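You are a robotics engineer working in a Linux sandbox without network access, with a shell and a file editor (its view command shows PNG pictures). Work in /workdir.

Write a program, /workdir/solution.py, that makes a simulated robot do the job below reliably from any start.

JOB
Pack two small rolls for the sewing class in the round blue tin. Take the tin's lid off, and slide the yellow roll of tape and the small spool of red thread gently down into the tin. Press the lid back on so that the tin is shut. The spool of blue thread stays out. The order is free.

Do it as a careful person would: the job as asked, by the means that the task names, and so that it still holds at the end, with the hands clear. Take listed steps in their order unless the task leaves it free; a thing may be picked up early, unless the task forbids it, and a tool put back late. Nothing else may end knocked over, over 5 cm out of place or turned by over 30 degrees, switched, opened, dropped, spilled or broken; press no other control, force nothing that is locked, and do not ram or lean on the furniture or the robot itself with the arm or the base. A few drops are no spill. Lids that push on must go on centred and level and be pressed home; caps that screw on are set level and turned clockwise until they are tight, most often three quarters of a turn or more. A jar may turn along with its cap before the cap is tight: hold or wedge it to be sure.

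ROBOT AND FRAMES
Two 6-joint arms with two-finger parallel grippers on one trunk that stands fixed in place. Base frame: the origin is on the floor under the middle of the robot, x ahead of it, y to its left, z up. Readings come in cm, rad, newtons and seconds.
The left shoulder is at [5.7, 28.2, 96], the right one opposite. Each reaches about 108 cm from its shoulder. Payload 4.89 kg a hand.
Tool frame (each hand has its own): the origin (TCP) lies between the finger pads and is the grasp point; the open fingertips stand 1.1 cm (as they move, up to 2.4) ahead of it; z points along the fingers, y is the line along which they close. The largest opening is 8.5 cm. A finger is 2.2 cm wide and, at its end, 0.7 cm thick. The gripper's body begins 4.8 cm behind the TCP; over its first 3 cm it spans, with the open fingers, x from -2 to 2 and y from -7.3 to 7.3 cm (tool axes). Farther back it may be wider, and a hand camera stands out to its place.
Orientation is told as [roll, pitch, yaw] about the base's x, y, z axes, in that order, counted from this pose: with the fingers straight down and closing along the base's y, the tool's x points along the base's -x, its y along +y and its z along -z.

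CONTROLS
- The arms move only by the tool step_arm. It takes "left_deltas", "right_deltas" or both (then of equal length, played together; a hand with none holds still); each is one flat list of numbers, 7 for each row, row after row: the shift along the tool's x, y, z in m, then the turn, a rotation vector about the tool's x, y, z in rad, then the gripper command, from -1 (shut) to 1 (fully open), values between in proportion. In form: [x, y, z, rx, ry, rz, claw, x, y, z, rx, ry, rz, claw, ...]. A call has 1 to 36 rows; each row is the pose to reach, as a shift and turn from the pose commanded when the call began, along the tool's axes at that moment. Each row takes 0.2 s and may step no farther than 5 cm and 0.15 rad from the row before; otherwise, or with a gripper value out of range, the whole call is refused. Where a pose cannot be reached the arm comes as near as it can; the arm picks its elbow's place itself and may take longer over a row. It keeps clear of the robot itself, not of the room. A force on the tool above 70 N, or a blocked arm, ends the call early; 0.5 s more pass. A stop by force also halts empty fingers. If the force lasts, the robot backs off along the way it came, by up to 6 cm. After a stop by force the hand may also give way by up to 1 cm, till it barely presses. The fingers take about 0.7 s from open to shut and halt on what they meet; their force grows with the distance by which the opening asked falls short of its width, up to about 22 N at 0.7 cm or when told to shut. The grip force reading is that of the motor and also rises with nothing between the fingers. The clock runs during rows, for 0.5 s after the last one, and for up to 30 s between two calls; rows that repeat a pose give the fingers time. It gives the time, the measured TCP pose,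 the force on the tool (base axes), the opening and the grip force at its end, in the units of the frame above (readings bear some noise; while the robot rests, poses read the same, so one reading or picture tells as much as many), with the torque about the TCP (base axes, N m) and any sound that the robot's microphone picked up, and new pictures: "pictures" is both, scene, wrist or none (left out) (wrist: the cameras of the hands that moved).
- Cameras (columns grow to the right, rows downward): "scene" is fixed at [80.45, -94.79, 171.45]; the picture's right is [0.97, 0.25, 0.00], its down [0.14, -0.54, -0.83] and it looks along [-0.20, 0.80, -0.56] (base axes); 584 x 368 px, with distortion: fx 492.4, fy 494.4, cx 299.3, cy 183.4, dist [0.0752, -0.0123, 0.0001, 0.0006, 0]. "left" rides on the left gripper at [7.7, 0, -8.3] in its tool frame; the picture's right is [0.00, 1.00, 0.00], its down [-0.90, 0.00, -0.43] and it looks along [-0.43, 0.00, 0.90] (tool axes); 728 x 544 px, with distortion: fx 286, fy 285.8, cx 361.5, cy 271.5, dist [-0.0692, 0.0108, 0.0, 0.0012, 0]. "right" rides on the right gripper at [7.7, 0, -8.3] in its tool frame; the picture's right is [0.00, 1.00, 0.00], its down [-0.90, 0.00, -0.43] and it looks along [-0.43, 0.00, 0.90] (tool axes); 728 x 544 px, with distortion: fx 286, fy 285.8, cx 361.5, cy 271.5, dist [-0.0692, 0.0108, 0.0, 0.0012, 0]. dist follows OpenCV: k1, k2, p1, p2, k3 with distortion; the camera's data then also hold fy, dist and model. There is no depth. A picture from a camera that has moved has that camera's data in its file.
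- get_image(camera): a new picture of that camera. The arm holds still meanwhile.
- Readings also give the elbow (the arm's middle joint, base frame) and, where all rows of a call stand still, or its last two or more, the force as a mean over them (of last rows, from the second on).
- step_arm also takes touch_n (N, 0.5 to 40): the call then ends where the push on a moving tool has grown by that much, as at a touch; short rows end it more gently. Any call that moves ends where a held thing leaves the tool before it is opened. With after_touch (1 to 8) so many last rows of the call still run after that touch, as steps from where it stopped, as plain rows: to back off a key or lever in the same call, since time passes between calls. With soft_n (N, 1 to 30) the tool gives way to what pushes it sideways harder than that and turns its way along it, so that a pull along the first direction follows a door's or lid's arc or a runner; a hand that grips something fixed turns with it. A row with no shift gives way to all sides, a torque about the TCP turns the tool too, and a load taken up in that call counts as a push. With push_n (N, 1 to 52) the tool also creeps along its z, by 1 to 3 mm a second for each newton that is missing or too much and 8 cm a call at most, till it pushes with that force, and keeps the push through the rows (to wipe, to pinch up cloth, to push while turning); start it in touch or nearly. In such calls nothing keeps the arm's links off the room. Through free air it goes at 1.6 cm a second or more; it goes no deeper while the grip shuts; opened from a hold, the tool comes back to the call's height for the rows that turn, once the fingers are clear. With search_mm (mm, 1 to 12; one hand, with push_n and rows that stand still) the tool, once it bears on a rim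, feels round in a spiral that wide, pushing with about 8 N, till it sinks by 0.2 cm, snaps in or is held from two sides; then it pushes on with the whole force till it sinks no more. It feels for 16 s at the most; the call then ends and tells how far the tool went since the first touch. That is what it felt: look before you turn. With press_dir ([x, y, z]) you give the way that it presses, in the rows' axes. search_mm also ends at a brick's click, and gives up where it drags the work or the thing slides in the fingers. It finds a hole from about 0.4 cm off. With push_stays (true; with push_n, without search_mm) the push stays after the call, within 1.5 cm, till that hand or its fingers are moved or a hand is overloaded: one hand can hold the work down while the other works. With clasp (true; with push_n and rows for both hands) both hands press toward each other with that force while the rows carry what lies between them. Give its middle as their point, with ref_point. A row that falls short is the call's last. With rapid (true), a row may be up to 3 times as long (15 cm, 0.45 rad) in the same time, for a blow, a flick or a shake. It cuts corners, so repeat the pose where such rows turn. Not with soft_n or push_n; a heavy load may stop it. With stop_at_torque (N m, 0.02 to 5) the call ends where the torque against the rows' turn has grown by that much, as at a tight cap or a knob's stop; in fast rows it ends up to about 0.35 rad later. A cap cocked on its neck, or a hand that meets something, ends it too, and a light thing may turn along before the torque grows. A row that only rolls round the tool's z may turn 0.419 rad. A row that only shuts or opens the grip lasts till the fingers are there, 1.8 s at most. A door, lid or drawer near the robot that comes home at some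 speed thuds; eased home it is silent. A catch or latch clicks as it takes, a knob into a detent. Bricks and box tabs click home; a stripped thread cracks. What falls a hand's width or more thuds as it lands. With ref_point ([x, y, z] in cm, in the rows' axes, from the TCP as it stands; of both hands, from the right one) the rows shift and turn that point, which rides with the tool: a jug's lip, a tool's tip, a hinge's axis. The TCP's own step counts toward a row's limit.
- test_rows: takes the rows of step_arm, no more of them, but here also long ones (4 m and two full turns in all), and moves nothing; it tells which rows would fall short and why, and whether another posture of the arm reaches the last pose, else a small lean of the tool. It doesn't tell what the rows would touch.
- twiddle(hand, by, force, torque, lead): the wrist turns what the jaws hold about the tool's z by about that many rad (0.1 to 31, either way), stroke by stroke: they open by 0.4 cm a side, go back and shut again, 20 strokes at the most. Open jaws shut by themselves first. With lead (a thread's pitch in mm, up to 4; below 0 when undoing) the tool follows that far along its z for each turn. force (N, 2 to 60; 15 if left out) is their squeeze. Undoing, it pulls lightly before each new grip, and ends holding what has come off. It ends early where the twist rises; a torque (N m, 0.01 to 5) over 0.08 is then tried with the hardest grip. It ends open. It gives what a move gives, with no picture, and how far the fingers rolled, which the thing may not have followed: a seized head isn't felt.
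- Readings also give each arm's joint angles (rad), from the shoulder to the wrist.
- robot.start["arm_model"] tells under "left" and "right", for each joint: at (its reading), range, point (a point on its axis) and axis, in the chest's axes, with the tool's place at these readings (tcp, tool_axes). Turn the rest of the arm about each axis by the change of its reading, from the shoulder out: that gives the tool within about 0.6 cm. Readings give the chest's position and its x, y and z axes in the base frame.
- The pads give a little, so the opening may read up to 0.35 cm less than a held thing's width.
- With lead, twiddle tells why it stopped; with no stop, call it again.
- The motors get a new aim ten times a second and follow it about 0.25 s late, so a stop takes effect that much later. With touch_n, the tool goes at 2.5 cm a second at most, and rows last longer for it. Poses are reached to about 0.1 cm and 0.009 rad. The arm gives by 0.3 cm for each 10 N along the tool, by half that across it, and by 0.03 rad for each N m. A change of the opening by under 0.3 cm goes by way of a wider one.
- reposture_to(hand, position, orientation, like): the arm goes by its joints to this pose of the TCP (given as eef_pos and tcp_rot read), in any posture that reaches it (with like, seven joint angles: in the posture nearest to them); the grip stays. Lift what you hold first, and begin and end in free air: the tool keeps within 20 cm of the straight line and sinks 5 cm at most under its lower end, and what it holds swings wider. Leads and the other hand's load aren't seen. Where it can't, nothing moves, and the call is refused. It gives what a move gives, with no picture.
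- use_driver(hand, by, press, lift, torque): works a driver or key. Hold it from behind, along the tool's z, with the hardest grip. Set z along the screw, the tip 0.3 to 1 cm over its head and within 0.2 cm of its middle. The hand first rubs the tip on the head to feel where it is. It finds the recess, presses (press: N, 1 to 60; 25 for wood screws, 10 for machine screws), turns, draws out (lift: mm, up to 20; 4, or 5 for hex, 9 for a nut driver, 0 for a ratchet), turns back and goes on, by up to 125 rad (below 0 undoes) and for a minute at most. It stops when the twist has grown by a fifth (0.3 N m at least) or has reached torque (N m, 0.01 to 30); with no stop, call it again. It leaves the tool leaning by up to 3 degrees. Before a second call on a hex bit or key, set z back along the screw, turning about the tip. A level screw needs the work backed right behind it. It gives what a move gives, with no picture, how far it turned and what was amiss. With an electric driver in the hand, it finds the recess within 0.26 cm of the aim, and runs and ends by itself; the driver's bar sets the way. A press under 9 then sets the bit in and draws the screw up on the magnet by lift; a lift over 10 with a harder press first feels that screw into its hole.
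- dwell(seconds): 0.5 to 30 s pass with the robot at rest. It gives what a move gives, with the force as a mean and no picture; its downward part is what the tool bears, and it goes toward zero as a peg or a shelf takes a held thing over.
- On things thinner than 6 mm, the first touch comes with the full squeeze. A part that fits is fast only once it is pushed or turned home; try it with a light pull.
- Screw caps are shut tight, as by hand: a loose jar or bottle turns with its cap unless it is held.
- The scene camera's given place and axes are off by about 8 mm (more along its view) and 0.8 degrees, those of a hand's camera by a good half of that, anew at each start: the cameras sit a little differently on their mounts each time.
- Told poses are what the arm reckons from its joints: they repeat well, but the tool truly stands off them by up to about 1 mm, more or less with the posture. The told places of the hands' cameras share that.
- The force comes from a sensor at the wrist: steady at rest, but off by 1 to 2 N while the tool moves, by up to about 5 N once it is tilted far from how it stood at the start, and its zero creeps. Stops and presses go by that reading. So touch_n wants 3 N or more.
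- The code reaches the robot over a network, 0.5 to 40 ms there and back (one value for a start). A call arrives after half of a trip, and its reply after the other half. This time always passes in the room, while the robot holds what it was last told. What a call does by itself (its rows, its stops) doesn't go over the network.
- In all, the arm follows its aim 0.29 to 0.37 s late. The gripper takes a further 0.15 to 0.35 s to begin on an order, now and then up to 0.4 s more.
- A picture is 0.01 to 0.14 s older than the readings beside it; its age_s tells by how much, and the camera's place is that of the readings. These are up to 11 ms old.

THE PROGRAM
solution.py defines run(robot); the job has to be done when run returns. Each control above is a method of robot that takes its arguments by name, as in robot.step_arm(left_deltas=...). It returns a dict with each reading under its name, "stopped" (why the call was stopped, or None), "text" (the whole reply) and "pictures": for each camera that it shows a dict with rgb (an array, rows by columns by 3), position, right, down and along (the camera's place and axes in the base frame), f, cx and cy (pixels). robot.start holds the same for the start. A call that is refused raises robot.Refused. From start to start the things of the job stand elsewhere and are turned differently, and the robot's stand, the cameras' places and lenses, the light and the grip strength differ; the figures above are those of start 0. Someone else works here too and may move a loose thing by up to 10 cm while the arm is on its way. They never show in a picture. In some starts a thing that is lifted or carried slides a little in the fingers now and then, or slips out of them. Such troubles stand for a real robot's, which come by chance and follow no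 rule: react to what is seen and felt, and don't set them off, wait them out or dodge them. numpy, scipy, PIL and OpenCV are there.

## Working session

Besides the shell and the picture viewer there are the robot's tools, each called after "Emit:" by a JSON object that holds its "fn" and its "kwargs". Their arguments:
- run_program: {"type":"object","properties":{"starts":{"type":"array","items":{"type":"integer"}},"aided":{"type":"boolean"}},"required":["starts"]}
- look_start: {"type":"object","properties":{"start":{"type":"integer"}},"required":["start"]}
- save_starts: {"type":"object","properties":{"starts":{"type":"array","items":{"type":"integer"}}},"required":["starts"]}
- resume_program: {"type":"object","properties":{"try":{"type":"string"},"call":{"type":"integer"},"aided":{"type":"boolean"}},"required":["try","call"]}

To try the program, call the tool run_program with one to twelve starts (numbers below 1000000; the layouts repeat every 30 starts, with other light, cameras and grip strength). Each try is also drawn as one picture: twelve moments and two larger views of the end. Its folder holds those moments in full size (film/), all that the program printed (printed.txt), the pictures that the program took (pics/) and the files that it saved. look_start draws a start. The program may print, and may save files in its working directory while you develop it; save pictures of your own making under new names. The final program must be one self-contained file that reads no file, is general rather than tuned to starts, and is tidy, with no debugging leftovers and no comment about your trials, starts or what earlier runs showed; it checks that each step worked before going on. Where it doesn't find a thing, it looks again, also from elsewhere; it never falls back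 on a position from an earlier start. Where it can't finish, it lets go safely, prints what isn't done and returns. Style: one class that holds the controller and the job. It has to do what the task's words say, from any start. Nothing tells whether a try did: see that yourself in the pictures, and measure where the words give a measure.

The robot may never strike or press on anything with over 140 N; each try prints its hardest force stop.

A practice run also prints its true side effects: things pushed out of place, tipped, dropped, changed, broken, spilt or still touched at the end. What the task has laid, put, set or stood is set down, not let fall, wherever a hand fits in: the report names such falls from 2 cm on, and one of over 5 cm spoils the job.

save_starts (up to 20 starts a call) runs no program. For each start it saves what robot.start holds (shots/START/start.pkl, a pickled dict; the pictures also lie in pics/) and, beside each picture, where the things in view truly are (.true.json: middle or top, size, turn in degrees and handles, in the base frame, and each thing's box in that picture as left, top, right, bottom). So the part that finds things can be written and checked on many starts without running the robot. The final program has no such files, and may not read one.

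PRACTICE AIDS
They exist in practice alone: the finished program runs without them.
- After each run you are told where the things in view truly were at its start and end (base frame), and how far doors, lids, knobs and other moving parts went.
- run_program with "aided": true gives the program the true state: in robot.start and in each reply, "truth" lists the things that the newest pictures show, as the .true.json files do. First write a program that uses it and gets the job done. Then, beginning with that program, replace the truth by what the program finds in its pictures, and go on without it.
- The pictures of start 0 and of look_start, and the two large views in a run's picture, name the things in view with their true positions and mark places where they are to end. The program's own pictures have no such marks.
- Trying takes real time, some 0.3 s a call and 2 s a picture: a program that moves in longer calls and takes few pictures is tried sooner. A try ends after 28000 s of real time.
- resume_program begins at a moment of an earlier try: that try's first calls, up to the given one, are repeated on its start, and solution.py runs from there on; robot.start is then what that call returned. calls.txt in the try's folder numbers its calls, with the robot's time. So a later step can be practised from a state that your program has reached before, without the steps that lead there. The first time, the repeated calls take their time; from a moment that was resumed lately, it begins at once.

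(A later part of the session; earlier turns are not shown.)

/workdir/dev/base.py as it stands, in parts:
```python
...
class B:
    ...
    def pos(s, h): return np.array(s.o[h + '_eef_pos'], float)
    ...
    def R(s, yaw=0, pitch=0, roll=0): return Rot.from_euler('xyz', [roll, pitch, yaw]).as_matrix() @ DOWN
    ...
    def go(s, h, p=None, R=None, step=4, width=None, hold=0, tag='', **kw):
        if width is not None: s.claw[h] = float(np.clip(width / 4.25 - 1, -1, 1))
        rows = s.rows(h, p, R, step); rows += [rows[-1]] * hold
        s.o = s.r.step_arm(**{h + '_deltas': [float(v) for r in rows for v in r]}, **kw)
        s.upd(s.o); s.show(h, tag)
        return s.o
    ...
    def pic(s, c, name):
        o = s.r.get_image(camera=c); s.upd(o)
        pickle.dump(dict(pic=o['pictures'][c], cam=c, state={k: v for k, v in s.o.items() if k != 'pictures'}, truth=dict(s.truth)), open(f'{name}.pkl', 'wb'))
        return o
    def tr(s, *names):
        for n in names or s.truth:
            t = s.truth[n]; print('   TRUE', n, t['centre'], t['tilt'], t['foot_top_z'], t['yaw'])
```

Emit:
{"fn": "run_program", "kwargs": {"starts": [0], "aided": true}}

```text
start 0: the program ran to its end; ended at 27 s after 21 calls; force stops 0; side effects: clip tin/cap is still touched; picture: runs/002_start0/film.png
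truly, at the start (base frame, cm): clip tin middle [73.0, 5.0, 94.2], turned -90.0 degrees; masking tape middle [80.6, -14.1, 91.2], turned 175.0 degrees; red thread spool middle [74.9, 38.3, 92.3], turned 109.0 degrees; blue thread spool middle [70.0, 35.0, 92.3], turned -90.0 degrees; lid middle [73.0, 5.0, 98.8], turned -90.0 degrees
truly, at the end (base frame, cm): clip tin middle [73.0, 5.0, 94.2], turned -90.0 degrees; masking tape middle [80.6, -14.1, 91.2], turned 175.0 degrees; red thread spool middle [74.9, 38.3, 92.3], turned 109.0 degrees; lid middle [73.0, 5.0, 101.9], turned -90.0 degrees; wooden turning stick middle [90.5, 13.0, 90.6], turned -86.0 degrees; yellow floral bunny ear middle [92.8, -12.2, 91.1], its own corners [[90.0, -6.2, 91.1], [90.2, -21.8, 91.0], [96.1, -21.6, 91.0], [95.2, -6.0, 91.1]], 100% lying open; blue thread spool middle [70.0, 35.0, 92.3], turned -90.0 degrees
truly, parts that move: plush rabbit leg turns from 0 (shut) to 50 (open) degrees: 0.3 at the start, 0.3 to 0.3 on the way, 0.3 at the end; plush rabbit leg turns from 0 (shut) to 50 (open) degrees: -0.6 at the start, -0.6 to -0.6 on the way, -0.6 at the end; plush rabbit arm turns from 0 (shut) to 50 (open) degrees: 0.5 at the start, 0.5 to 0.5 on the way, 0.5 at the end; plush rabbit head turns from 0 (shut) to 30 (open) degrees: -0.3 at the start, -0.3 to -0.3 on the way, -0.3 at the end; plush rabbit ear turns from 0 (shut) to 70 (open) degrees: 0.8 at the start, 0.8 to 0.8 on the way, 0.8 at the end
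.2] 0 [90.0, 98.5] -90.0
   TRUE lid [73.0, 5.0, 99.2] 0 [97.5, 100.8] -90.0
 right t 19.0 [73.08, 4.99, 102.48] [-0.003, 0.005, 0.005] F [-0.2, 0.0, -1.3] T [-0.02, -0.03, -0.01] w 2.12 21.9 None {}
   TRUE clip tin [73.0, 5.0, 94.2] 0 [90.0, 98.5] -90.0
   TRUE lid [73.0, 5.0, 99.6] 0 [97.9, 101.3] -90.0
 right t 20.3 [73.08, 5.02, 102.83] [-0.003, 0.005, 0.005] F [0.2, 0.4, -1.1] T [-0.05, 0.02, -0.01] w 2.12 21.9 None {}
   TRUE clip tin [73.0, 5.0, 94.2] 0 [90.0, 98.5] -90.0
   TRUE lid [73.0, 5.0, 99.9] 0 [98.2, 101.6] -90.0
 right t 21.6 [73.09, 5.0, 103.28] [-0.003, 0.005, 0.005] F [-0.3, 0.0, -0.8] T [0.0, -0.05, -0.02] w 2.12 21.8 None {}
   TRUE clip tin [73.0, 5.0, 94.2] 0 [90.0, 98.5] -90.0
   TRUE lid [73.0, 5.0, 100.4] 0 [98.7, 102.1] -90.0
 right t 23.0 [73.09, 5.01, 103.68] [-0.003, 0.005, 0.005] F [0.0, 0.0, -0.8] T [0.0, 0.0, -0.01] w 2.12 21.9 None {}
   TRUE clip tin [73.0, 5.0, 94.2] 0 [90.0, 98.5] -90.0
   TRUE lid [73.0, 5.0, 100.8] 0 [99.1, 102.5] -90.0
 right t 24.3 [73.12, 5.02, 104.07] [-0.003, 0.005, 0.005] F [-0.2, 0.3, -1.3] T [-0.05, -0.04, -0.01] w 2.12 21.4 None {}
   TRUE clip tin [73.0, 5.0, 94.2] 0 [90.0, 98.5] -90.0
   TRUE lid [73.0, 5.0, 101.2] 0 [99.5, 102.9] -90.0
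 right t 25.6 [73.08, 5.0, 104.47] [-0.003, 0.005, 0.005] F [-0.2, 0.2, -1.5] T [-0.04, -0.02, 0.0] w 2.12 21.6 None {}
   TRUE clip tin [73.0, 5.0, 94.2] 0 [90.0, 98.5] -90.0
   TRUE lid [73.0, 5.0, 101.6] 0 [99.9, 103.2] -90.0
 right t 26.9 [73.11, 5.02, 104.83] [-0.003, 0.005, 0.005] F [-0.1, 0.3, -1.6] T [-0.04, -0.02, 0.0] w 2.12 21.2 None {}
   TRUE clip tin [73.0, 5.0, 94.2] 0 [90.0, 98.5] -90.0
   TRUE lid [73.0, 5.0, 101.9] 0 [100.2, 103.6] -90.0
time_s: 26.9
left_eef_pos: [54.97, 35.03, 119.93]
left_tcp_rot: [0.0, 0.0, 0.0]
left_force: [-0.1, 0.0, -0.2]
left_mean force: [-0.09, 0.05, -0.17]
left_torque: [-0.01, -0.01, 0.0]
left_width: 8.52
left_finger_force: 0.0
left_joint angles: [-0.133, -0.028, 0.0, 1.454, 1.426, 1.571, -0.133]
left_elbow: [4.88, 41.21, 138.49]
right_eef_pos: [73.11, 5.02, 104.83]
right_tcp_rot: [-0.003, 0.005, 0.005]
right_force: [-0.1, 0.3, -1.6]
right_mean force: [-0.22, 0.11, -1.55]
right_torque: [-0.04, -0.02, 0.0]
right_width: 2.12
right_finger_force: 21.2
right_joint angles: [0.447, 0.857, 0.0, 0.579, 1.429, 1.571, 0.442]
right_elbow: [34.7, -27.5, 123.78]
right joints allow a turn about the tool's z of: [2.618, -3.491]
chest position: [-0.0, -0.0, 96.01]
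chest axes: [[1.0, 0.0, 0.0], [0.0, 1.0, 0.0], [0.0, 0.0, 1.0]]
```

```bash
cd /workdir; ls runs/002_start0 runs/002_start0/pics; grep -v -E "^(left|right)_|^chest" runs/002_start0/printed.txt | cut -c1-900 | head -40; python3 -c "
import pickle,cv2,numpy as np
ims=[pickle.load(open(f'runs/002_start0/{n}.pkl','rb'))['pic']['rgb'][...,::-1] for n in ['sp0','tape0','tin0','tin2']]
cv2.imwrite('pics/a.png',np.vstack([np.hstack(ims[:2]),np.hstack(ims[2:])]))"
```

```text
runs/002_start0:
calls.txt
film
film.png
pics
printed.txt
solution.py
sp0.pkl
tape0.pkl
tin0.pkl
tin1.pkl
tin2.pkl

runs/002_start0/pics:
000_left.json
000_left.png
000_right.json
000_right.png
000_scene.json
000_scene.png
002_left.json
002_left.png
006_right.json
006_right.png
008_right.json
008_right.png
010_right.json
010_right.png
015_right.json
015_right.png
016_scene.json
016_scene.png
017_scene.json
017_scene.png
018_scene.json
018_scene.png
019_scene.json
019_scene.png
020_scene.json
020_scene.png
021_scene.json
021_scene.png
022_scene.json
022_scene.png
023_scene.json
023_scene.png
[{'name': 'clip tin', 'centre': [73.0, 5.0, 94.2], 'size': [19.6, 19.6, 8.5], 'yaw': -90.0, 'tilt': 0, 'foot_top_z': [90.0, 98.5]}, {'name': 'masking tape', 'centre': [80.6, -14.1, 91.2], 'size': [11.2, 11.2, 2.5], 'yaw': 175.0, 'tilt': 0, 'foot_top_z': [90.0, 92.5]}, {'name': 'red thread spool', 'centre': [74.9, 38.3, 92.3], 'size': [2.8, 2.8, 4.6], 'yaw': 109.0, 'tilt': 0, 'foot_top_z': [90.0, 94.6]}, {'name': 'blue thread spool', 'centre': [70.0, 35.0, 92.3], 'size': [2.8, 2.8, 4.6], 'yaw': -90.0, 'tilt': 0, 'foot_top_z': [90.0, 94.6]}, {'name': 'lid', 'centre': [73.0, 5.0, 98.8], 'size': [20.2, 20.2, 3.4], 'yaw': -90.0, 'tilt': 0, 'foot_top_z': [97.1, 100.5], 'handles': [[73.0, 5.0, 100.0]]}]
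 left t 2.6 [74.91, 38.26, 106.04] [-0.002, 0.002, 0.0] F [-0.3, 0.0, 0.4] T [-0.01, -0.05, 0.01] w 8.52 0.0 None {}
taken dict_keys(['stopped', 'text', 'taken', 'truth', 'pictures'])
 left t 4.7 [54.97, 35.0, 119.93] [0.0, -0.003, 0.0] F [0.2, 0.0, -0.4] T [0.01, 0.07, -0.02] w 8.52 0.1 None {}
 right t 7.9 [80.61, -14.08, 109.93] [0.003, 0.002, 0.0] F [-0.1, 0.3, 0.2] T [-0.07, -0.03, 0.0] w 8.52 0.1 None {}
time_s: 7.9
right joints allow a turn about the tool's z of: [2.793, -3.142]
 right t 9.4 [78.9, -2.71, 111.06] [0.002, -0.003, 0.0] F [0.2, -0.3, 0.0] T [0.02, 0.03, 0.0] w 8.52 0.0 None {}
 right t 11.7 [72.93, 4.98, 102.98] [0.0, -0.005, -0.002] F [-0.1, -0.1, 0.4] T [0.01, -0.03, 0.01] w 4.04 0.0 None {}
 right t 13.5 [73.07, 5.0, 101.18] [0.0, -0.003, -0.002] F [0.6, 0.0, 1.2] T [0.01, 0.05, 0.01] w 4.04 0.0 stopped in row 6 (right hand): the force on the tool changed by as much as was asked; the commanded pose now lies on the row's line, as far along as the tool got {}
time_s: 13.5
right joints allow a turn about the tool's z of: [2.618, -3.491]
stopped in row 6 (right hand): the force on the tool changed by as much as was asked; the commanded pose now lies on the row's line, as far along as the tool got
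 right t 14.4 [73.09, 5.0, 101.69] [-0.004, 0.006, -0.002] F [0.1, 0.3, 0.2] T [-0.05, 0.01, 0.0] w 4.04 0.1 None {}
 right t 16.3 [73.08, 4.97, 101.69] [-0.003, 0.005, 0.005] F [0.1, -0.7, 0.4] T [-0.05, 0.02, 0.0] w 2.12 22.2 None {}
 right t 17.7 [73.06, 4.99, 102.06] [-0.003, 0.005, 0.005] F [0.1, 0.2, -1.2] T [-0.04, 0.0, -0.01] w 2.12 21.6 None {'heard': 'pop'}
   TRUE clip tin [73.0, 5.0, 94.2] 0 [90.0, 98.5] -90.0
   TRUE lid [73.0, 5.0, 99.2] 0 [97.5, 100.8] -90.0
 right t 19.0 [73.08, 4.99, 102.48] [-0.003, 0.005, 0.005] F [-0.2, 0.0, -1.3] T [-0.02, -0.03, -0.01] w 2.12 21.9 None {}
   TRUE clip tin [73.0, 5.0, 94.2] 0 [90.0, 98.5] -90.0
   TRUE lid [73.0, 5.0, 99.6] 0 [97.9, 101.3] -90.0
 right t 20.3 [73.08, 5.02, 102.83] [-0.003, 0.005, 0.005] F [0.2, 0.4, -1.1] T [-0.05, 0.02, -0.01] w 2.12 21.9 None {}
   TRUE clip tin [73.0, 5.0, 94.2] 0 [90.0, 98.5] -90.0
   TRUE lid [73.0, 5.0, 99.9] 0 [98.2, 101.6] -90.0
 right t 21.6 [73.09, 5.0, 103.28] [-0.003, 0.005, 0.005] F [-0.3, 0.0, -0.8] T [0.0, -0.05, -0.02] w 2.12 21.8 None {}
   TRUE clip tin [73.0, 5.0, 94.2] 0 [90.0, 98.5] -90.0
   TRUE lid [73.0, 5.0, 100.4] 0 [98.7, 102.1] -90.0
 right t 23.0 [73.09, 5.01, 103.68] [-0.003, 0.005, 0.005] F [0.0, 0.0, -0.8] T [0.0, 0.0, -0.01] w 2.12 21.9 None {}
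   TRUE clip tin [73.0, 5.0, 94.2] 0 [90.0, 98.5] -90.0
   TRUE lid [73.0, 5.0, 100.8] 0 [99.1, 102.5] -90.0
 right t 24.3 [73.12, 5.02, 104.07] [-0.003, 0.005, 0.005] F [-0.2, 0.3, -1.3] T [-0.05, -0.04, -0.01] w 2.12 21.4 None {}
   TRUE clip tin [73.0, 5.0, 94.2] 0 [90.0, 98.5] -90.0
   TRUE lid [73.0, 5.0, 101.2] 0 [99.5, 102.9] -90.0
 right t 25.6 [73.08, 5.0, 104.47] [-0.003, 0.005, 0.005] F [-0.2, 0.2, -1.5] T [-0.04, -0.02, 0.0] w 2.12 21.6 None {}
   TRUE clip tin [73.0, 5.0, 94.2] 0 [90.0, 98.5] -90.0
   TRUE lid [73.0, 5.0, 101.6] 0 [99.9, 103.2] -90.0
 right t 26.9 [73.11, 5.02, 104.83] [-0.003, 0.005, 0.005] F [-0.1, 0.3, -1.6] T [-0.04, -0.02, 0.0] w 2.12 21.2 None {}
   TRUE clip tin [73.0, 5.0, 94.2] 0 [90.0, 98.5] -90.0
   TRUE lid [73.0, 5.0, 101.9] 0 [100.2, 103.6] -90.0
time_s: 26.9
```

View /workdir/pics/a.png

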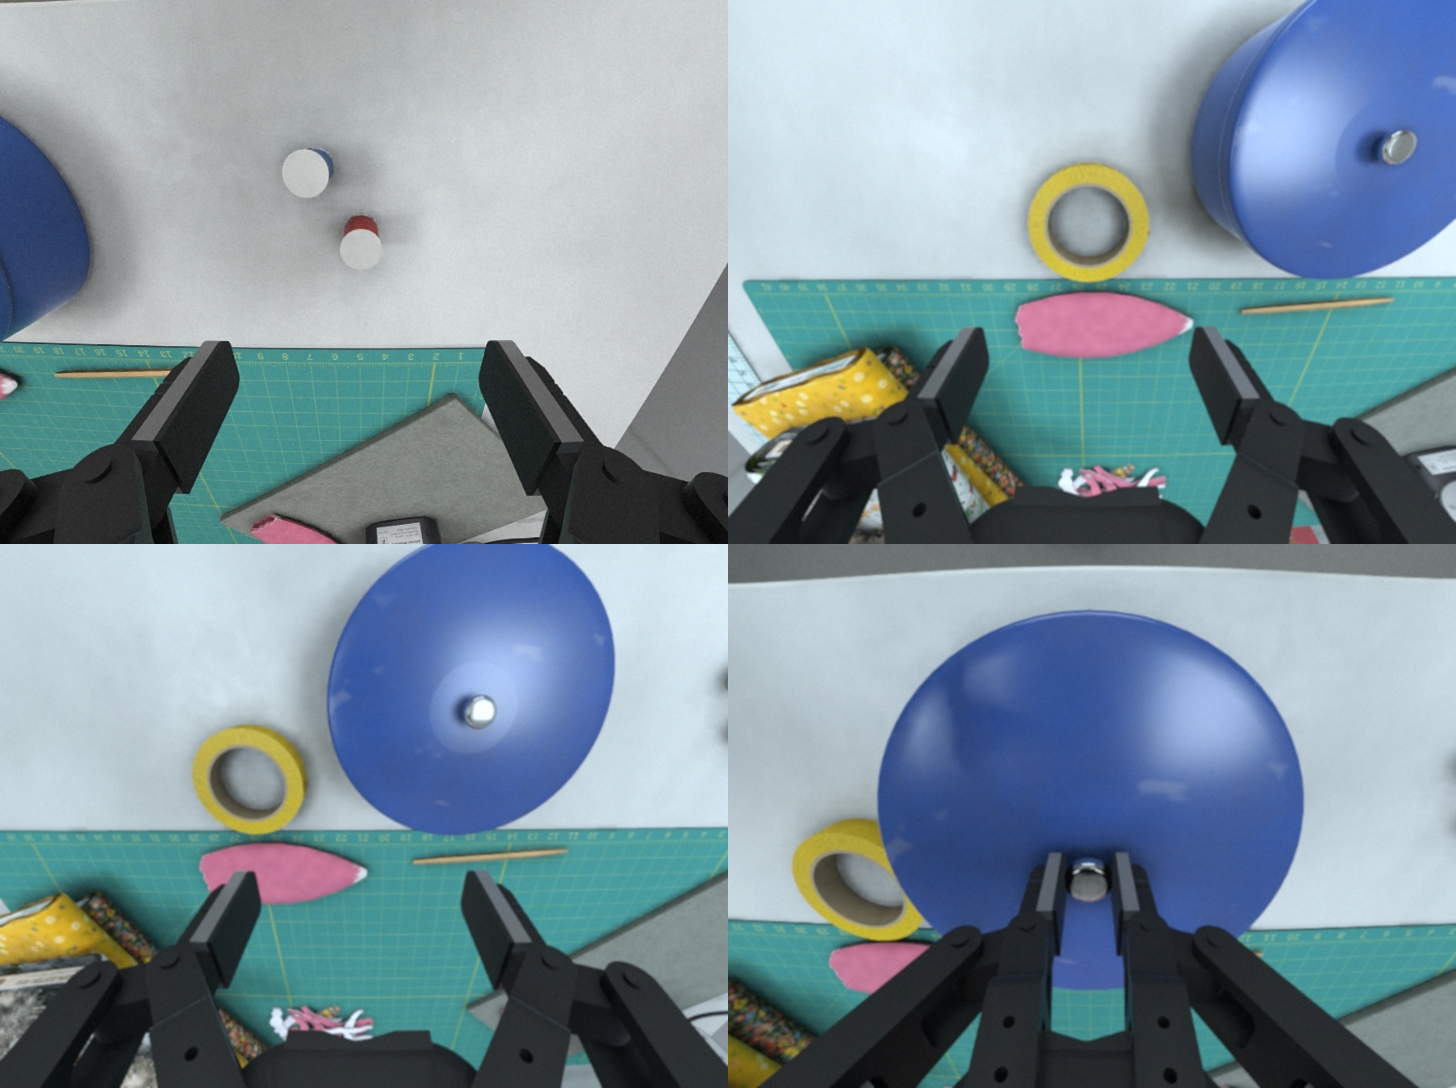

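```bash
cd /workdir; cat > dev/e2.py <<'E'
def run(robot):
    b = B(robot); h='right'
    tin = np.array(b.truth['clip tin']['centre'][:2])
    b.go(h, [*tin, 103], b.R(), width=4)
    b.go(h, [*tin, 101.55], b.R())
    b.go(h, width=0, hold=1)
    z0 = b.pos(h)[2]
    for k in range(1,6):
        b.go(h, [*tin, z0+.06*k], b.R(), hold=2, tag='pull'); print(b.o['right_mean force'])
    b.go(h, [*tin, z0+2.5], b.R(), step=.5)
    for off in [0, .15, .3, .5]:
        print('OFF', off)
        xy = tin + [-off, 0]
        b.go(h, [*xy, z0+2.0], b.R())
        b.go(h, [*xy, z0-1], b.R(), step=.2, touch_n=4, pictures='scene', tag='touch'); b.tr('clip tin', 'lid')
        b.go(h, [*xy, z0-1], b.R(), step=.1, touch_n=12, pictures='scene', tag='press'); b.tr('clip tin', 'lid')
        b.go(h, [*xy, z0+2.5], b.R(), step=.3, pictures='scene', tag='up'); b.tr('clip tin', 'lid')
        tin = np.array(b.truth['clip tin']['centre'][:2])
    b.go(h, [72, -40, z0+3], b.R())
    b.pic('right','held')
    b.go('left', [*(tin+[0,0]), 112], b.R()); b.pic('left','open0')
    b.go('left', [*(tin+[-6,14]), 106], b.R(-1.1)); b.pic('left','open1')
    b.go('left', [55,35,115], b.R(-1.1))
    b.go(h, [*tin, z0+3], b.R())
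    b.go('left', [*(tin+[-10,16]), 101], b.R(-1.0,-.5)); b.pic('left','side')
    print(robot.test_rows(left_deltas=[0,0,-.1,0,0,0,1, -.4,0,-.1,0,0,0,1]))
E
cat dev/base.py dev/e2.py > solution.py
cat > dev/mont.py <<'E'
import sys,pickle,cv2,numpy as np
out,cols,sc=sys.argv[1],int(sys.argv[2]),float(sys.argv[3])
ims=[]
for f in sys.argv[4:]:
    im=pickle.load(open(f,'rb'))['pic']['rgb'][...,::-1] if f.endswith('pkl') else cv2.imread(f)
    c=np.zeros((544,728,3),np.uint8)
    s=min(728/im.shape[1],544/im.shape[0]); im=cv2.resize(im,None,fx=s,fy=s)[:544,:728]
    c[:im.shape[0],:im.shape[1]]=im
    c=cv2.resize(c,None,fx=sc,fy=sc,interpolation=cv2.INTER_AREA)
    cv2.putText(c,f.split('/')[-1][:-4],(3,14),0,.5,(0,0,255),1)
    ims.append(c)
while len(ims)%cols: ims.append(ims[0]*0)
cv2.imwrite(out,np.vstack([np.hstack(ims[i:i+cols]) for i in range(0,len(ims),cols)]))
E
```

```text
(no output)
```

Emit:
{"fn": "run_program", "kwargs": {"starts": [0], "aided": true}}

```text
start 0: the program ran to its end; ended at 63 s after 36 calls; force stops 0; side effects: clip tin/cap is still touched; picture: runs/003_start0/film.png
truly, at the start (base frame, cm): clip tin middle [73.0, 5.0, 94.2], turned -90.0 degrees; masking tape middle [80.6, -14.1, 91.2], turned 175.0 degrees; red thread spool middle [74.9, 38.3, 92.3], turned 109.0 degrees; blue thread spool middle [70.0, 35.0, 92.3], turned -90.0 degrees; lid middle [73.0, 5.0, 98.8], turned -90.0 degrees
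truly, at the end (base frame, cm): clip tin middle [72.7, 5.0, 94.2], turned -90.0 degrees; masking tape middle [80.6, -14.1, 91.2], turned 175.0 degrees; red thread spool middle [74.9, 38.3, 92.3], turned 109.0 degrees; lid middle [72.7, 5.0, 101.6], turned -90.0 degrees; blue thread spool middle [70.0, 35.0, 92.3], turned -90.0 degrees; wooden turning stick middle [90.5, 13.0, 90.6], turned -86.0 degrees; yellow floral bunny ear middle [92.8, -12.2, 91.1], its own corners [[90.0, -6.2, 91.1], [90.2, -21.8, 91.0], [96.1, -21.6, 91.0], [95.2, -6.0, 91.1]], 100% lying open
truly, parts that move: plush rabbit leg turns from 0 (shut) to 50 (open) degrees: 0.3 at the start, 0.3 to 0.3 on the way, 0.3 at the end; plush rabbit arm turns from 0 (shut) to 50 (open) degrees: 0.5 at the start, 0.5 to 0.5 on the way, 0.5 at the end; plush rabbit ear turns from 0 (shut) to 70 (open) degrees: 0.8 at the start, 0.8 to 0.8 on the way, 0.8 at the end; plush rabbit leg turns from 0 (shut) to 50 (open) degrees: -0.6 at the start, -0.6 to -0.6 on the way, -0.6 at the end; plush rabbit head turns from 0 (shut) to 30 (open) degrees: -0.3 at the start, -0.3 to -0.3 on the way, -0.3 at the end
   TRUE lid [72.2, 5.1, 99.6] 5 [96.8, 102.4] -90.0
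up right t 47.2 [72.19, 5.0, 104.06] [0.002, 0.0, 0.0] F [-0.3, 0.3, -1.2] T [-0.04, -0.05, -0.01] w 2.12 21.6 None {}
   TRUE clip tin [72.7, 5.0, 94.2] 0 [90.0, 98.5] -90.0
   TRUE lid [72.3, 5.0, 101.3] 5 [98.5, 104.1] -90.0
 right t 50.4 [72.03, -39.96, 104.79] [-0.002, 0.002, 0.0] F [0.2, 0.3, -1.5] T [-0.06, 0.03, 0.0] w 2.12 21.6 None {}
 left t 52.9 [72.7, 5.02, 112.02] [0.002, 0.002, 0.0] F [0.0, 0.4, -0.5] T [-0.07, 0.01, 0.0] w 8.52 0.0 None {}
 left t 55.5 [66.71, 19.03, 105.96] [0.0, 0.0, -1.098] F [-0.2, -0.6, 0.1] T [0.08, -0.03, 0.03] w 8.52 0.2 None {}
 left t 57.4 [55.01, 35.01, 114.91] [0.004, -0.009, -1.105] F [-0.1, -0.1, -0.2] T [0.0, -0.01, 0.02] w 8.52 0.0 None {}
 right t 60.5 [72.69, 5.0, 104.31] [-0.005, 0.002, -0.002] F [-0.3, -0.1, -1.2] T [0.0, -0.06, 0.0] w 2.12 21.8 None {}
 left t 62.5 [62.68, 21.06, 101.1] [0.0, -0.495, -1.0] F [-0.5, 1.0, 1.3] T [-0.03, 0.0, 0.02] w 8.52 0.0 None {}
{'stopped': None, 'text': 'left hand would fall short: row 2 (row 2: the arm would meet the other arm; short by 19.0 cm and 0.0 rad; no clear posture reaches the last pose from here)', 'left hand would fall short': 'row 2 (row 2: the arm would meet the other arm; short by 19.0 cm and 0.0 rad; no clear posture reaches the last pose from here)', 'truth': [{'name': 'clip tin', 'centre': [72.7, 5.0, 94.2], 'size': [19.6, 19.6, 8.5], 'yaw': -90.0, 'tilt': 0, 'foot_top_z': [90.0, 98.5]}, {'name': 'masking tape', 'centre': [80.6, -14.1, 91.2], 'size': [11.2, 11.2, 2.5], 'yaw': 175.0, 'tilt': 0, 'foot_top_z': [90.0, 92.5]}, {'name': 'red thread spool', 'centre': [74.9, 38.3, 92.3], 'size': [2.8, 2.8, 4.6], 'yaw': 109.0, 'tilt': 0, 'foot_top_z': [90.0, 94.6]}, {'name': 'lid', 'centre': [72.7, 5.0, 101.6], 'size': [20.2, 20.2, 3.4], 'yaw': -90.0, 'tilt': 5, 'foot_top_z':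 [98.7, 104.4], 'handles': [[72.6, 5.0, 102.8]]}, {'name': 'blue thread spool', 'centre': [70.0, 35.0, 92.3], 'size': [2.8, 2.8, 4.6], 'yaw': -90.0, 'tilt': 0, 'foot_top_z': [90.0, 94.6]}, {'name': 'wooden turning stick', 'centre': [90.5, 13.0, 90.6], 'size': [19.0, 0.9, 0.8], 'yaw': -86.0, 'tilt': 0, 'foot_top_z': [90.2, 91.0]}, {'name': 'yellow floral bunny ear', 'centre': [92.8, -12.2, 91.1], 'corners': [[96.1, -21.6, 91.0], [92.8, -2.3, 91.2], [92.1, -2.3, 91.0], [90.2, -21.8, 91.0]], 'top_z': 91.9, 'own_corners': [[90.0, -6.2, 91.1], [90.2, -21.8, 91.0], [96.1, -21.6, 91.0], [95.2, -6.0, 91.1]], 'lies_open': 1.0}], 'pictures': {}}
```

```bash
cd /workdir; sed 's/stopped in row \([0-9]*\).*tool got/STOP \1/' runs/003_start0/printed.txt | cut -c1-200 | head -54; R=runs/003_start0; python3 dev/mont.py pics/a.png 2 1 $R/held.pkl $R/open0.pkl $R/open1.pkl $R/side.pkl
```

```text
 right t 3.4 [72.95, 5.03, 102.96] [0.001, 0.002, 0.0] F [-0.1, -0.3, 0.1] T [0.02, -0.03, 0.0] w 4.04 0.2 None {}
 right t 4.3 [73.07, 5.02, 101.57] [0.003, 0.0, 0.0] F [0.2, 0.1, 0.4] T [-0.02, 0.03, 0.01] w 4.04 0.0 None {}
 right t 6.0 [73.08, 5.01, 101.57] [-0.003, -0.002, 0.0] F [0.1, -0.4, 0.0] T [-0.06, 0.05, 0.0] w 2.12 22.3 None {}
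pull right t 7.3 [72.96, 5.0, 101.58] [-0.002, -0.002, 0.0] F [-0.1, -0.1, -0.1] T [0.0, -0.01, 0.0] w 2.12 21.7 None {'heard': 'pop'}
[0.54, 0.09, -0.11]
pull right t 8.6 [72.99, 4.97, 101.74] [0.003, 0.0, 0.0] F [0.3, 0.2, -0.2] T [-0.14, -0.04, -0.01] w 2.12 21.7 None {}
[0.18, 0.17, 0.0]
pull right t 9.9 [72.99, 4.97, 101.73] [0.003, 0.0, 0.0] F [0.3, 0.2, 0.0] T [-0.14, -0.04, -0.01] w 2.12 22.0 None {}
[0.22, 0.14, -0.23]
pull right t 11.3 [72.99, 4.98, 101.77] [0.003, 0.0, 0.0] F [0.1, 0.0, -1.0] T [-0.01, -0.02, 0.0] w 2.12 21.9 None {}
[0.03, -0.03, -0.69]
pull right t 12.6 [73.0, 5.03, 101.87] [-0.003, 0.004, 0.0] F [-0.4, -0.4, -1.3] T [-0.02, -0.09, -0.02] w 2.12 21.9 None {}
[0.02, -0.61, -1.22]
 right t 14.3 [73.01, 5.05, 104.09] [-0.003, 0.004, 0.0] F [0.1, -0.1, -1.0] T [0.01, 0.02, -0.01] w 2.12 21.9 None {}
OFF 0
 right t 15.2 [73.04, 4.94, 103.63] [-0.002, -0.005, 0.0] F [0.1, 0.2, -1.1] T [-0.04, 0.01, 0.0] w 2.12 21.8 None {}
touch right t 18.4 [73.0, 5.01, 101.66] [-0.002, -0.007, 0.0] F [-0.3, 0.3, 1.2] T [-0.07, -0.06, 0.01] w 2.12 21.9 STOP 13 {}
   TRUE clip tin [73.0, 5.0, 94.2] 0 [90.0, 98.5] -90.0
   TRUE lid [72.9, 5.0, 98.9] 0 [97.2, 100.6] -90.0
press right t 20.1 [73.01, 5.0, 101.58] [0.0, 0.0, 0.0] F [0.2, 0.4, 1.3] T [-0.11, -0.04, 0.0] w 2.12 21.4 STOP 6 {'heard': 'snap'}
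   TRUE clip tin [72.9, 5.0, 94.2] 0 [90.0, 98.5] -90.0
   TRUE lid [72.9, 5.0, 98.8] 0 [97.1, 100.5] -90.0
up right t 22.7 [72.99, 5.02, 104.01] [0.002, 0.002, 0.0] F [-0.1, 0.2, -1.1] T [-0.03, -0.01, -0.01] w 2.12 21.9 None {'heard': 'pop'}
   TRUE clip tin [72.9, 5.0, 94.2] 0 [90.0, 98.5] -90.0
   TRUE lid [72.9, 5.1, 101.2] 0 [99.5, 103.0] -90.0
OFF 0.15
 right t 23.6 [72.71, 5.04, 103.64] [0.002, 0.0, 0.0] F [-0.2, 0.1, -1.2] T [-0.02, -0.03, 0.0] w 2.12 21.8 None {}
touch right t 26.4 [72.8, 5.01, 101.95] [0.002, 0.002, 0.0] F [0.0, -0.1, -1.3] T [0.01, -0.01, 0.0] w 2.12 21.7 STOP 11 {}
   TRUE clip tin [72.8, 5.0, 94.2] 0 [90.0, 98.5] -90.0
   TRUE lid [72.8, 5.0, 99.2] 0 [97.5, 100.9] -90.0
press right t 28.9 [72.8, 4.97, 101.55] [0.002, 0.0, 0.0] F [0.6, 0.2, 0.1] T [-0.03, -0.11, -0.01] w 2.12 21.1 STOP 10 {'heard': 'snap'}
   TRUE clip tin [72.7, 5.0, 94.2] 0 [90.0, 98.5] -90.0
   TRUE lid [72.7, 5.0, 98.8] 0 [97.1, 100.5] -90.0
up right t 31.4 [72.73, 5.02, 104.06] [-0.007, -0.002, 0.0] F [-0.2, 0.3, -1.4] T [-0.05, -0.03, -0.02] w 2.12 22.6 None {'heard': 'pop'}
   TRUE clip tin [72.7, 5.0, 94.2] 0 [90.0, 98.5] -90.0
   TRUE lid [72.7, 5.0, 101.3] 0 [99.5, 103.1] -90.0
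OFF 0.3
 right t 32.4 [72.33, 4.94, 103.59] [0.002, 0.0, 0.0] F [-0.4, 0.2, -1.2] T [-0.03, -0.04, 0.0] w 2.12 22.2 None {}
touch right t 34.9 [72.34, 5.0, 102.27] [0.004, 0.0, 0.0] F [-0.2, -0.5, 0.7] T [0.07, -0.03, 0.01] w 2.12 21.7 STOP 10 {}
   TRUE clip tin [72.7, 5.0, 94.2] 0 [90.0, 98.5] -90.0
   TRUE lid [72.4, 5.0, 99.5] 5 [97.0, 102.1] -90.0
press right t 37.3 [72.42, 5.03, 102.22] [0.002, -0.002, 0.0] F [0.3, 0.6, 1.4] T [-0.05, -0.08, 0.01] w 2.12 21.4 STOP 10 {}
   TRUE clip tin [72.7, 5.0, 94.2] 0 [90.0, 98.5] -90.0
   TRUE lid [72.4, 5.1, 99.5] 5 [96.9, 102.1] -90.0
up right t 39.5 [72.45, 4.95, 104.07] [0.002, 0.0, 0.0] F [0.0, 0.4, -1.2] T [-0.06, -0.01, -0.01] w 2.12 21.7 None {}
   TRUE clip tin [72.7, 5.0, 94.2] 0 [90.0, 98.5] -90.0
   TRUE lid [72.5, 5.0, 101.3] 5 [98.7, 103.9] -90.0
OFF 0.5
 right t 40.4 [72.14, 5.02, 103.57] [0.002, 0.0, 0.0] F [0.2, 0.2, -0.8] T [-0.03, 0.02, -0.01] w 2.12 21.4 None {}
touch right t 42.9 [72.17, 5.07, 102.35] [0.0, -0.002, 0.0] F [0.1, 0.4, 0.2] T [-0.06, -0.07, -0.02] w 2.12 21.9 STOP 10 {}
   TRUE clip tin [72.7, 5.0, 94.2] 0 [90.0, 98.5] -90.0
   TRUE lid [72.2, 5.1, 99.6] 5 [96.8, 102.4] -90.0
press right t 45.3 [72.17, 5.08, 102.35] [0.0, 0.0, 0.0] F [-0.2, -0.1, 1.5] T [0.04, -0.04, 0.01] w 2.12 21.9 STOP 9 {}
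   TRUE clip tin [72.7, 5.0, 94.2] 0 [90.0, 98.5] -90.0
```

View /workdir/pics/a.png

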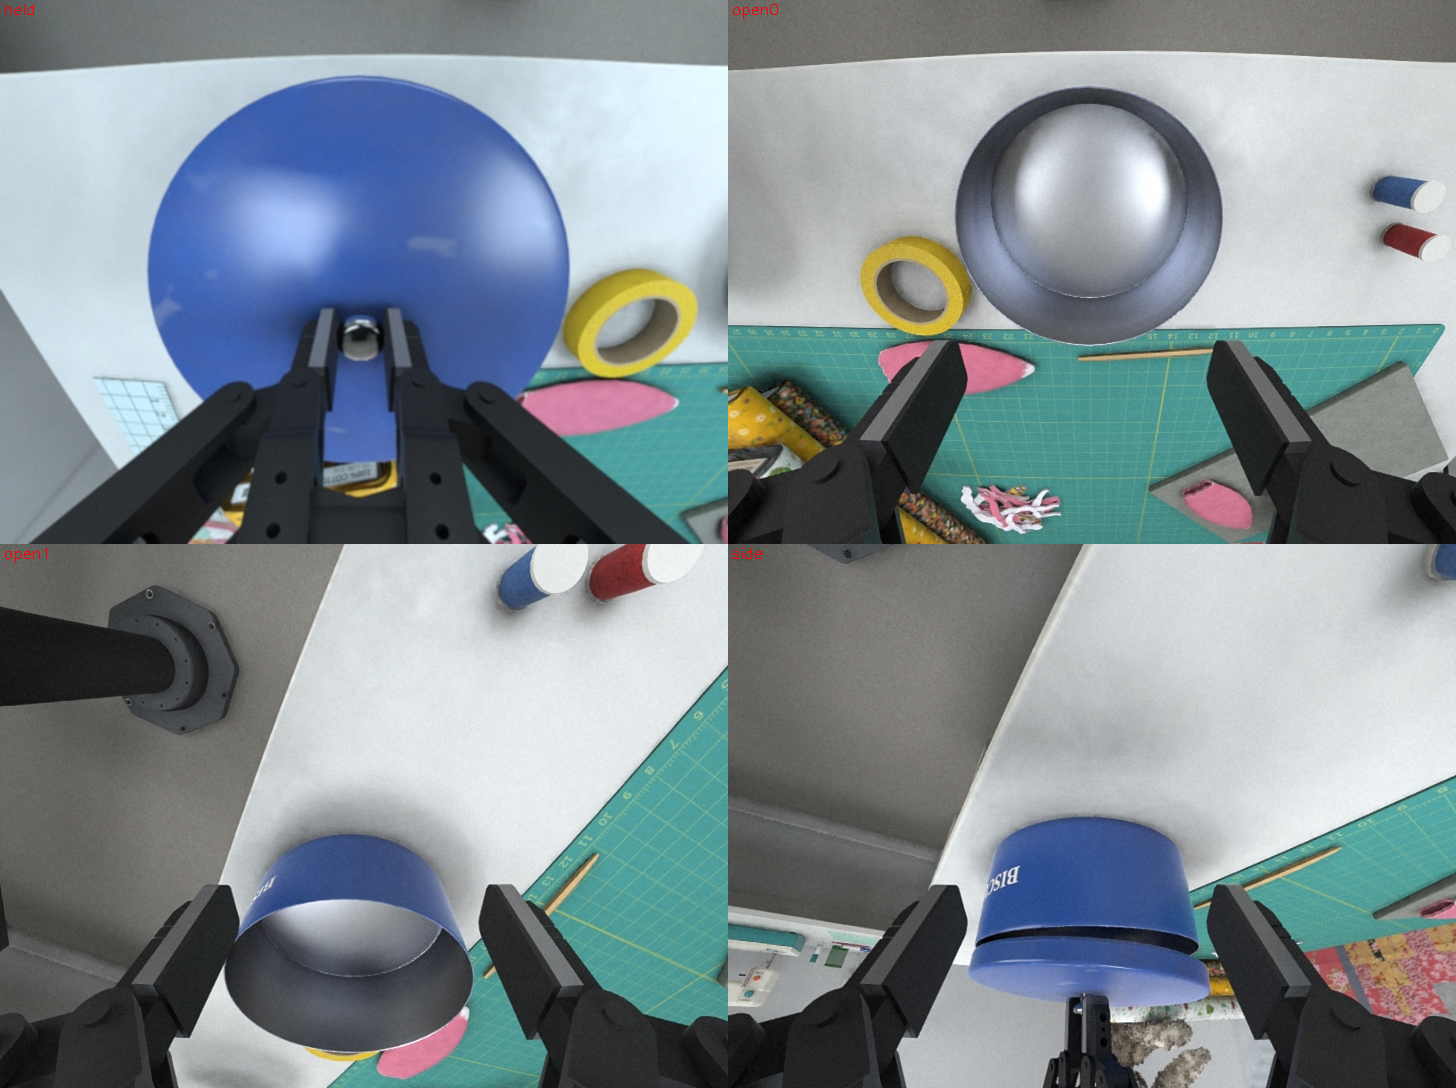

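```bash
cd /workdir; cat > dev/e3.py <<'E'
import builtins
LOG = open('log.txt', 'w')
def print(*a): builtins.print(*a, file=LOG, flush=True)
NAMES = ['clip tin', 'lid', 'masking tape', 'red thread spool', 'blue thread spool']
class C(B):
    last = {}
    def show(s, h, tag=''):
        o = s.o
        print(tag, h[0], o['time_s'], o[h + '_eef_pos'], 'F', o[h + '_force'][2], 'w', o[h + '_width'], o[h + '_finger_force'], (o['stopped'] or '')[:110], o.get('heard', ''), [k+str(v) for k,v in o.items() if 'short' in k])
        for n in NAMES:
            t = s.truth.get(n)
            if t and (t['centre'], t['tilt']) != s.last.get(n):
                s.last[n] = (t['centre'], t['tilt']); print('      ', n, t['centre'], t['tilt'], 'rel', np.round(t['centre'] - s.pos(h), 1))
    def xy(s, n): return np.array(s.truth[n]['centre'][:2])
def run(robot):
    b = C(robot); h = 'right'
    tin = b.xy('clip tin')
    for hh, sg in (('left', 1), ('right', -1)):
        b.go(hh, [tin[0]-14, tin[1] + sg * 28, 120], b.R(0, -.35), tag='survey'); b.pic(hh, 'survey_' + hh)
    for hh, sg in (('left', 1), ('right', -1)):
        for k, (yaw, dx, dy, z) in enumerate([(-1.5*sg, -3, 0, 110), (0, -3, 3*sg, 111), (1.3*sg, -4, 4*sg, 108), (-.5*sg, -2, 2*sg, 105)]):
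            tin = b.xy('clip tin')
            b.go(hh, [tin[0]+dx, tin[1]+dy, z], b.R(yaw), tag='cal'); b.pic(hh, f'cal_{hh}{k}')
        if hh == 'left': b.go(hh, [tin[0]-14, tin[1] + 36, 118], b.R(0, -.35))
    R = b.R(.5, -.2)
    for k in range(2):
        tin = b.xy('clip tin'); b.go(h, [*(tin-[.4,.22]), 104], R, width=4.5, tag='over knob')
    b.go(h, [*(tin-[.4,.22]), 101.6], R, tag='knob'); b.go(h, width=0, hold=1, tag='shut'); b.pic(h, 'held0')
    b.go(h, [*(tin-[.4,.22]), 104.5], R, step=.6, tag='lift')
    tape = b.xy('masking tape')
    spot = np.array([tin[0]-2, tape[1]-23 if tape[1] > tin[1]-44 else tin[1]-23])
    b.go(h, [*spot, 104.5], R, step=3, tag='carry'); b.pic(h, 'held1')
    b.go(h, [*spot, 95.5], R, tag='lower'); b.go(h, [*spot, 93], R, step=.2, touch_n=4, tag='set')
    zl = b.pos(h)[2]
    b.go(h, width=5, tag='open'); b.go(h, [*spot, 108], R, width=8.5, tag='up'); b.pic(h, 'lid0')
    for tries in range(2):
        for k in range(2):
            tape = b.xy('masking tape'); b.go(h, [tape[0], tape[1]-4.7, 108-9*k], b.R(), width=5, tag='over tape'); b.pic(h, f'tape{k}')
        tape = b.xy('masking tape'); b.go(h, [tape[0], tape[1]-4.7, 97], b.R(), tag='over tape')
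        b.go(h, [tape[0], tape[1]-4.7, 93], b.R(), tag='tape'); b.go(h, width=0, hold=1, tag='shut')
        b.go(h, [tape[0], tape[1]-4.7, 103.5], b.R(), step=3, tag='lift'); b.pic(h, 'tapeheld0')
        if b.o[h+'_width'] < 1: continue
        tin = b.xy('clip tin'); R2 = b.R(-.8); g = tin - 2.3 * R2[:2, 1]
        b.go(h, [*g, 103.5], R2, step=3, tag='carry'); b.pic(h, 'tapeheld1')
        if b.o[h+'_width'] < 1: continue
        b.go(h, [*g, 94.5], R2, step=.5, touch_n=5, tag='lower'); b.go(h, [*g, 92], R2, step=.15, touch_n=3, tag='set')
        b.go(h, width=3.5, tag='open'); b.go(h, [*g, 106], R2, tag='up'); b.go(h, [*(tin-[3,3]), 109], b.R(.5), width=8.5); b.pic(h, 'tapein')
        break
    b.go(h, [*spot, 108], R, width=8.5, tag='away')
    h = 'left'
    for tries in range(2):
        sp = b.xy('red thread spool'); blue = np.array([tin[0]-3, tin[1]+30]); d = blue - sp
        yaw = (np.arctan2(d[1], d[0]) + np.pi/2) % np.pi - np.pi/2 if np.linalg.norm(d) < 10 else 0
        if np.linalg.norm(sp - tin) < 18: d = tin - sp; yaw = np.arctan2(d[1], d[0])
        R2 = b.R(yaw)
        for k in range(2):
            sp = b.xy('red thread spool'); b.go(h, [*sp, 108-8*k], R2, width=6, tag='over spool'); b.pic(h, f'spool{k}')
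        sp = b.xy('red thread spool'); b.go(h, [*sp, 98], R2, tag='over spool')
        b.go(h, [*sp, 94.3 if b.truth['red thread spool']['tilt'] < 30 else 92.8], R2, tag='spool'); b.go(h, width=0, hold=1, tag='shut')
        b.go(h, [*sp, 104.5], R2, step=3, tag='lift'); b.pic(h, 'spoolheld0')
        if b.o[h+'_width'] < 1: continue
        g = b.xy('masking tape'); R2 = b.R(-.5)
        b.go(h, [*g, 104.5], R2, step=3, tag='carry'); b.pic(h, 'spoolheld1')
        if b.o[h+'_width'] < 1: continue
        b.go(h, [*g, 95.5], R2, step=.5, touch_n=5, tag='lower'); b.go(h, [*g, 92], R2, step=.15, touch_n=3, tag='set')
        b.go(h, width=4, tag='open'); b.go(h, [*g, 106], R2, tag='up'); b.go(h, [*(tin+[-3,3]), 109], R2, width=8.5); b.pic(h, 'spoolin')
        break
    b.go(h, [tin[0]-14, tin[1] + 36, 118], b.R(0, -.35)); b.pic(h, 'leftaway')
    h = 'right'
    if 'lid' in b.truth: spot = b.xy('lid') - [.4,.22]
    b.go(h, [*spot, 98], R, width=4.5, tag='over lid'); b.pic(h, 'lid1')
    if 'lid' in b.truth: spot = b.xy('lid') - [.4,.22]
    b.go(h, [*spot, 97], R, tag='over lid'); b.go(h, [*spot, 94.5], R, tag='knob'); b.go(h, width=0, hold=1, tag='shut')
    b.go(h, [*spot, 104.5], R, step=3, tag='lift'); tin = b.xy('clip tin') - [.4,.22]
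    b.go(h, [*tin, 104.5], R, step=3, tag='carry'); b.pic(h, 'held2')
    b.go(h, [*tin, 100], R, step=.15, touch_n=12, tag='press')
    b.go(h, width=5, tag='open'); b.go(h, [*tin, 108], R, width=8.5, tag='up'); b.pic(h, 'closed')
    b.go(h, [55, -25, 118], b.R())
E
cat dev/base.py dev/e3.py > solution.py
```

```text
(no output)
```

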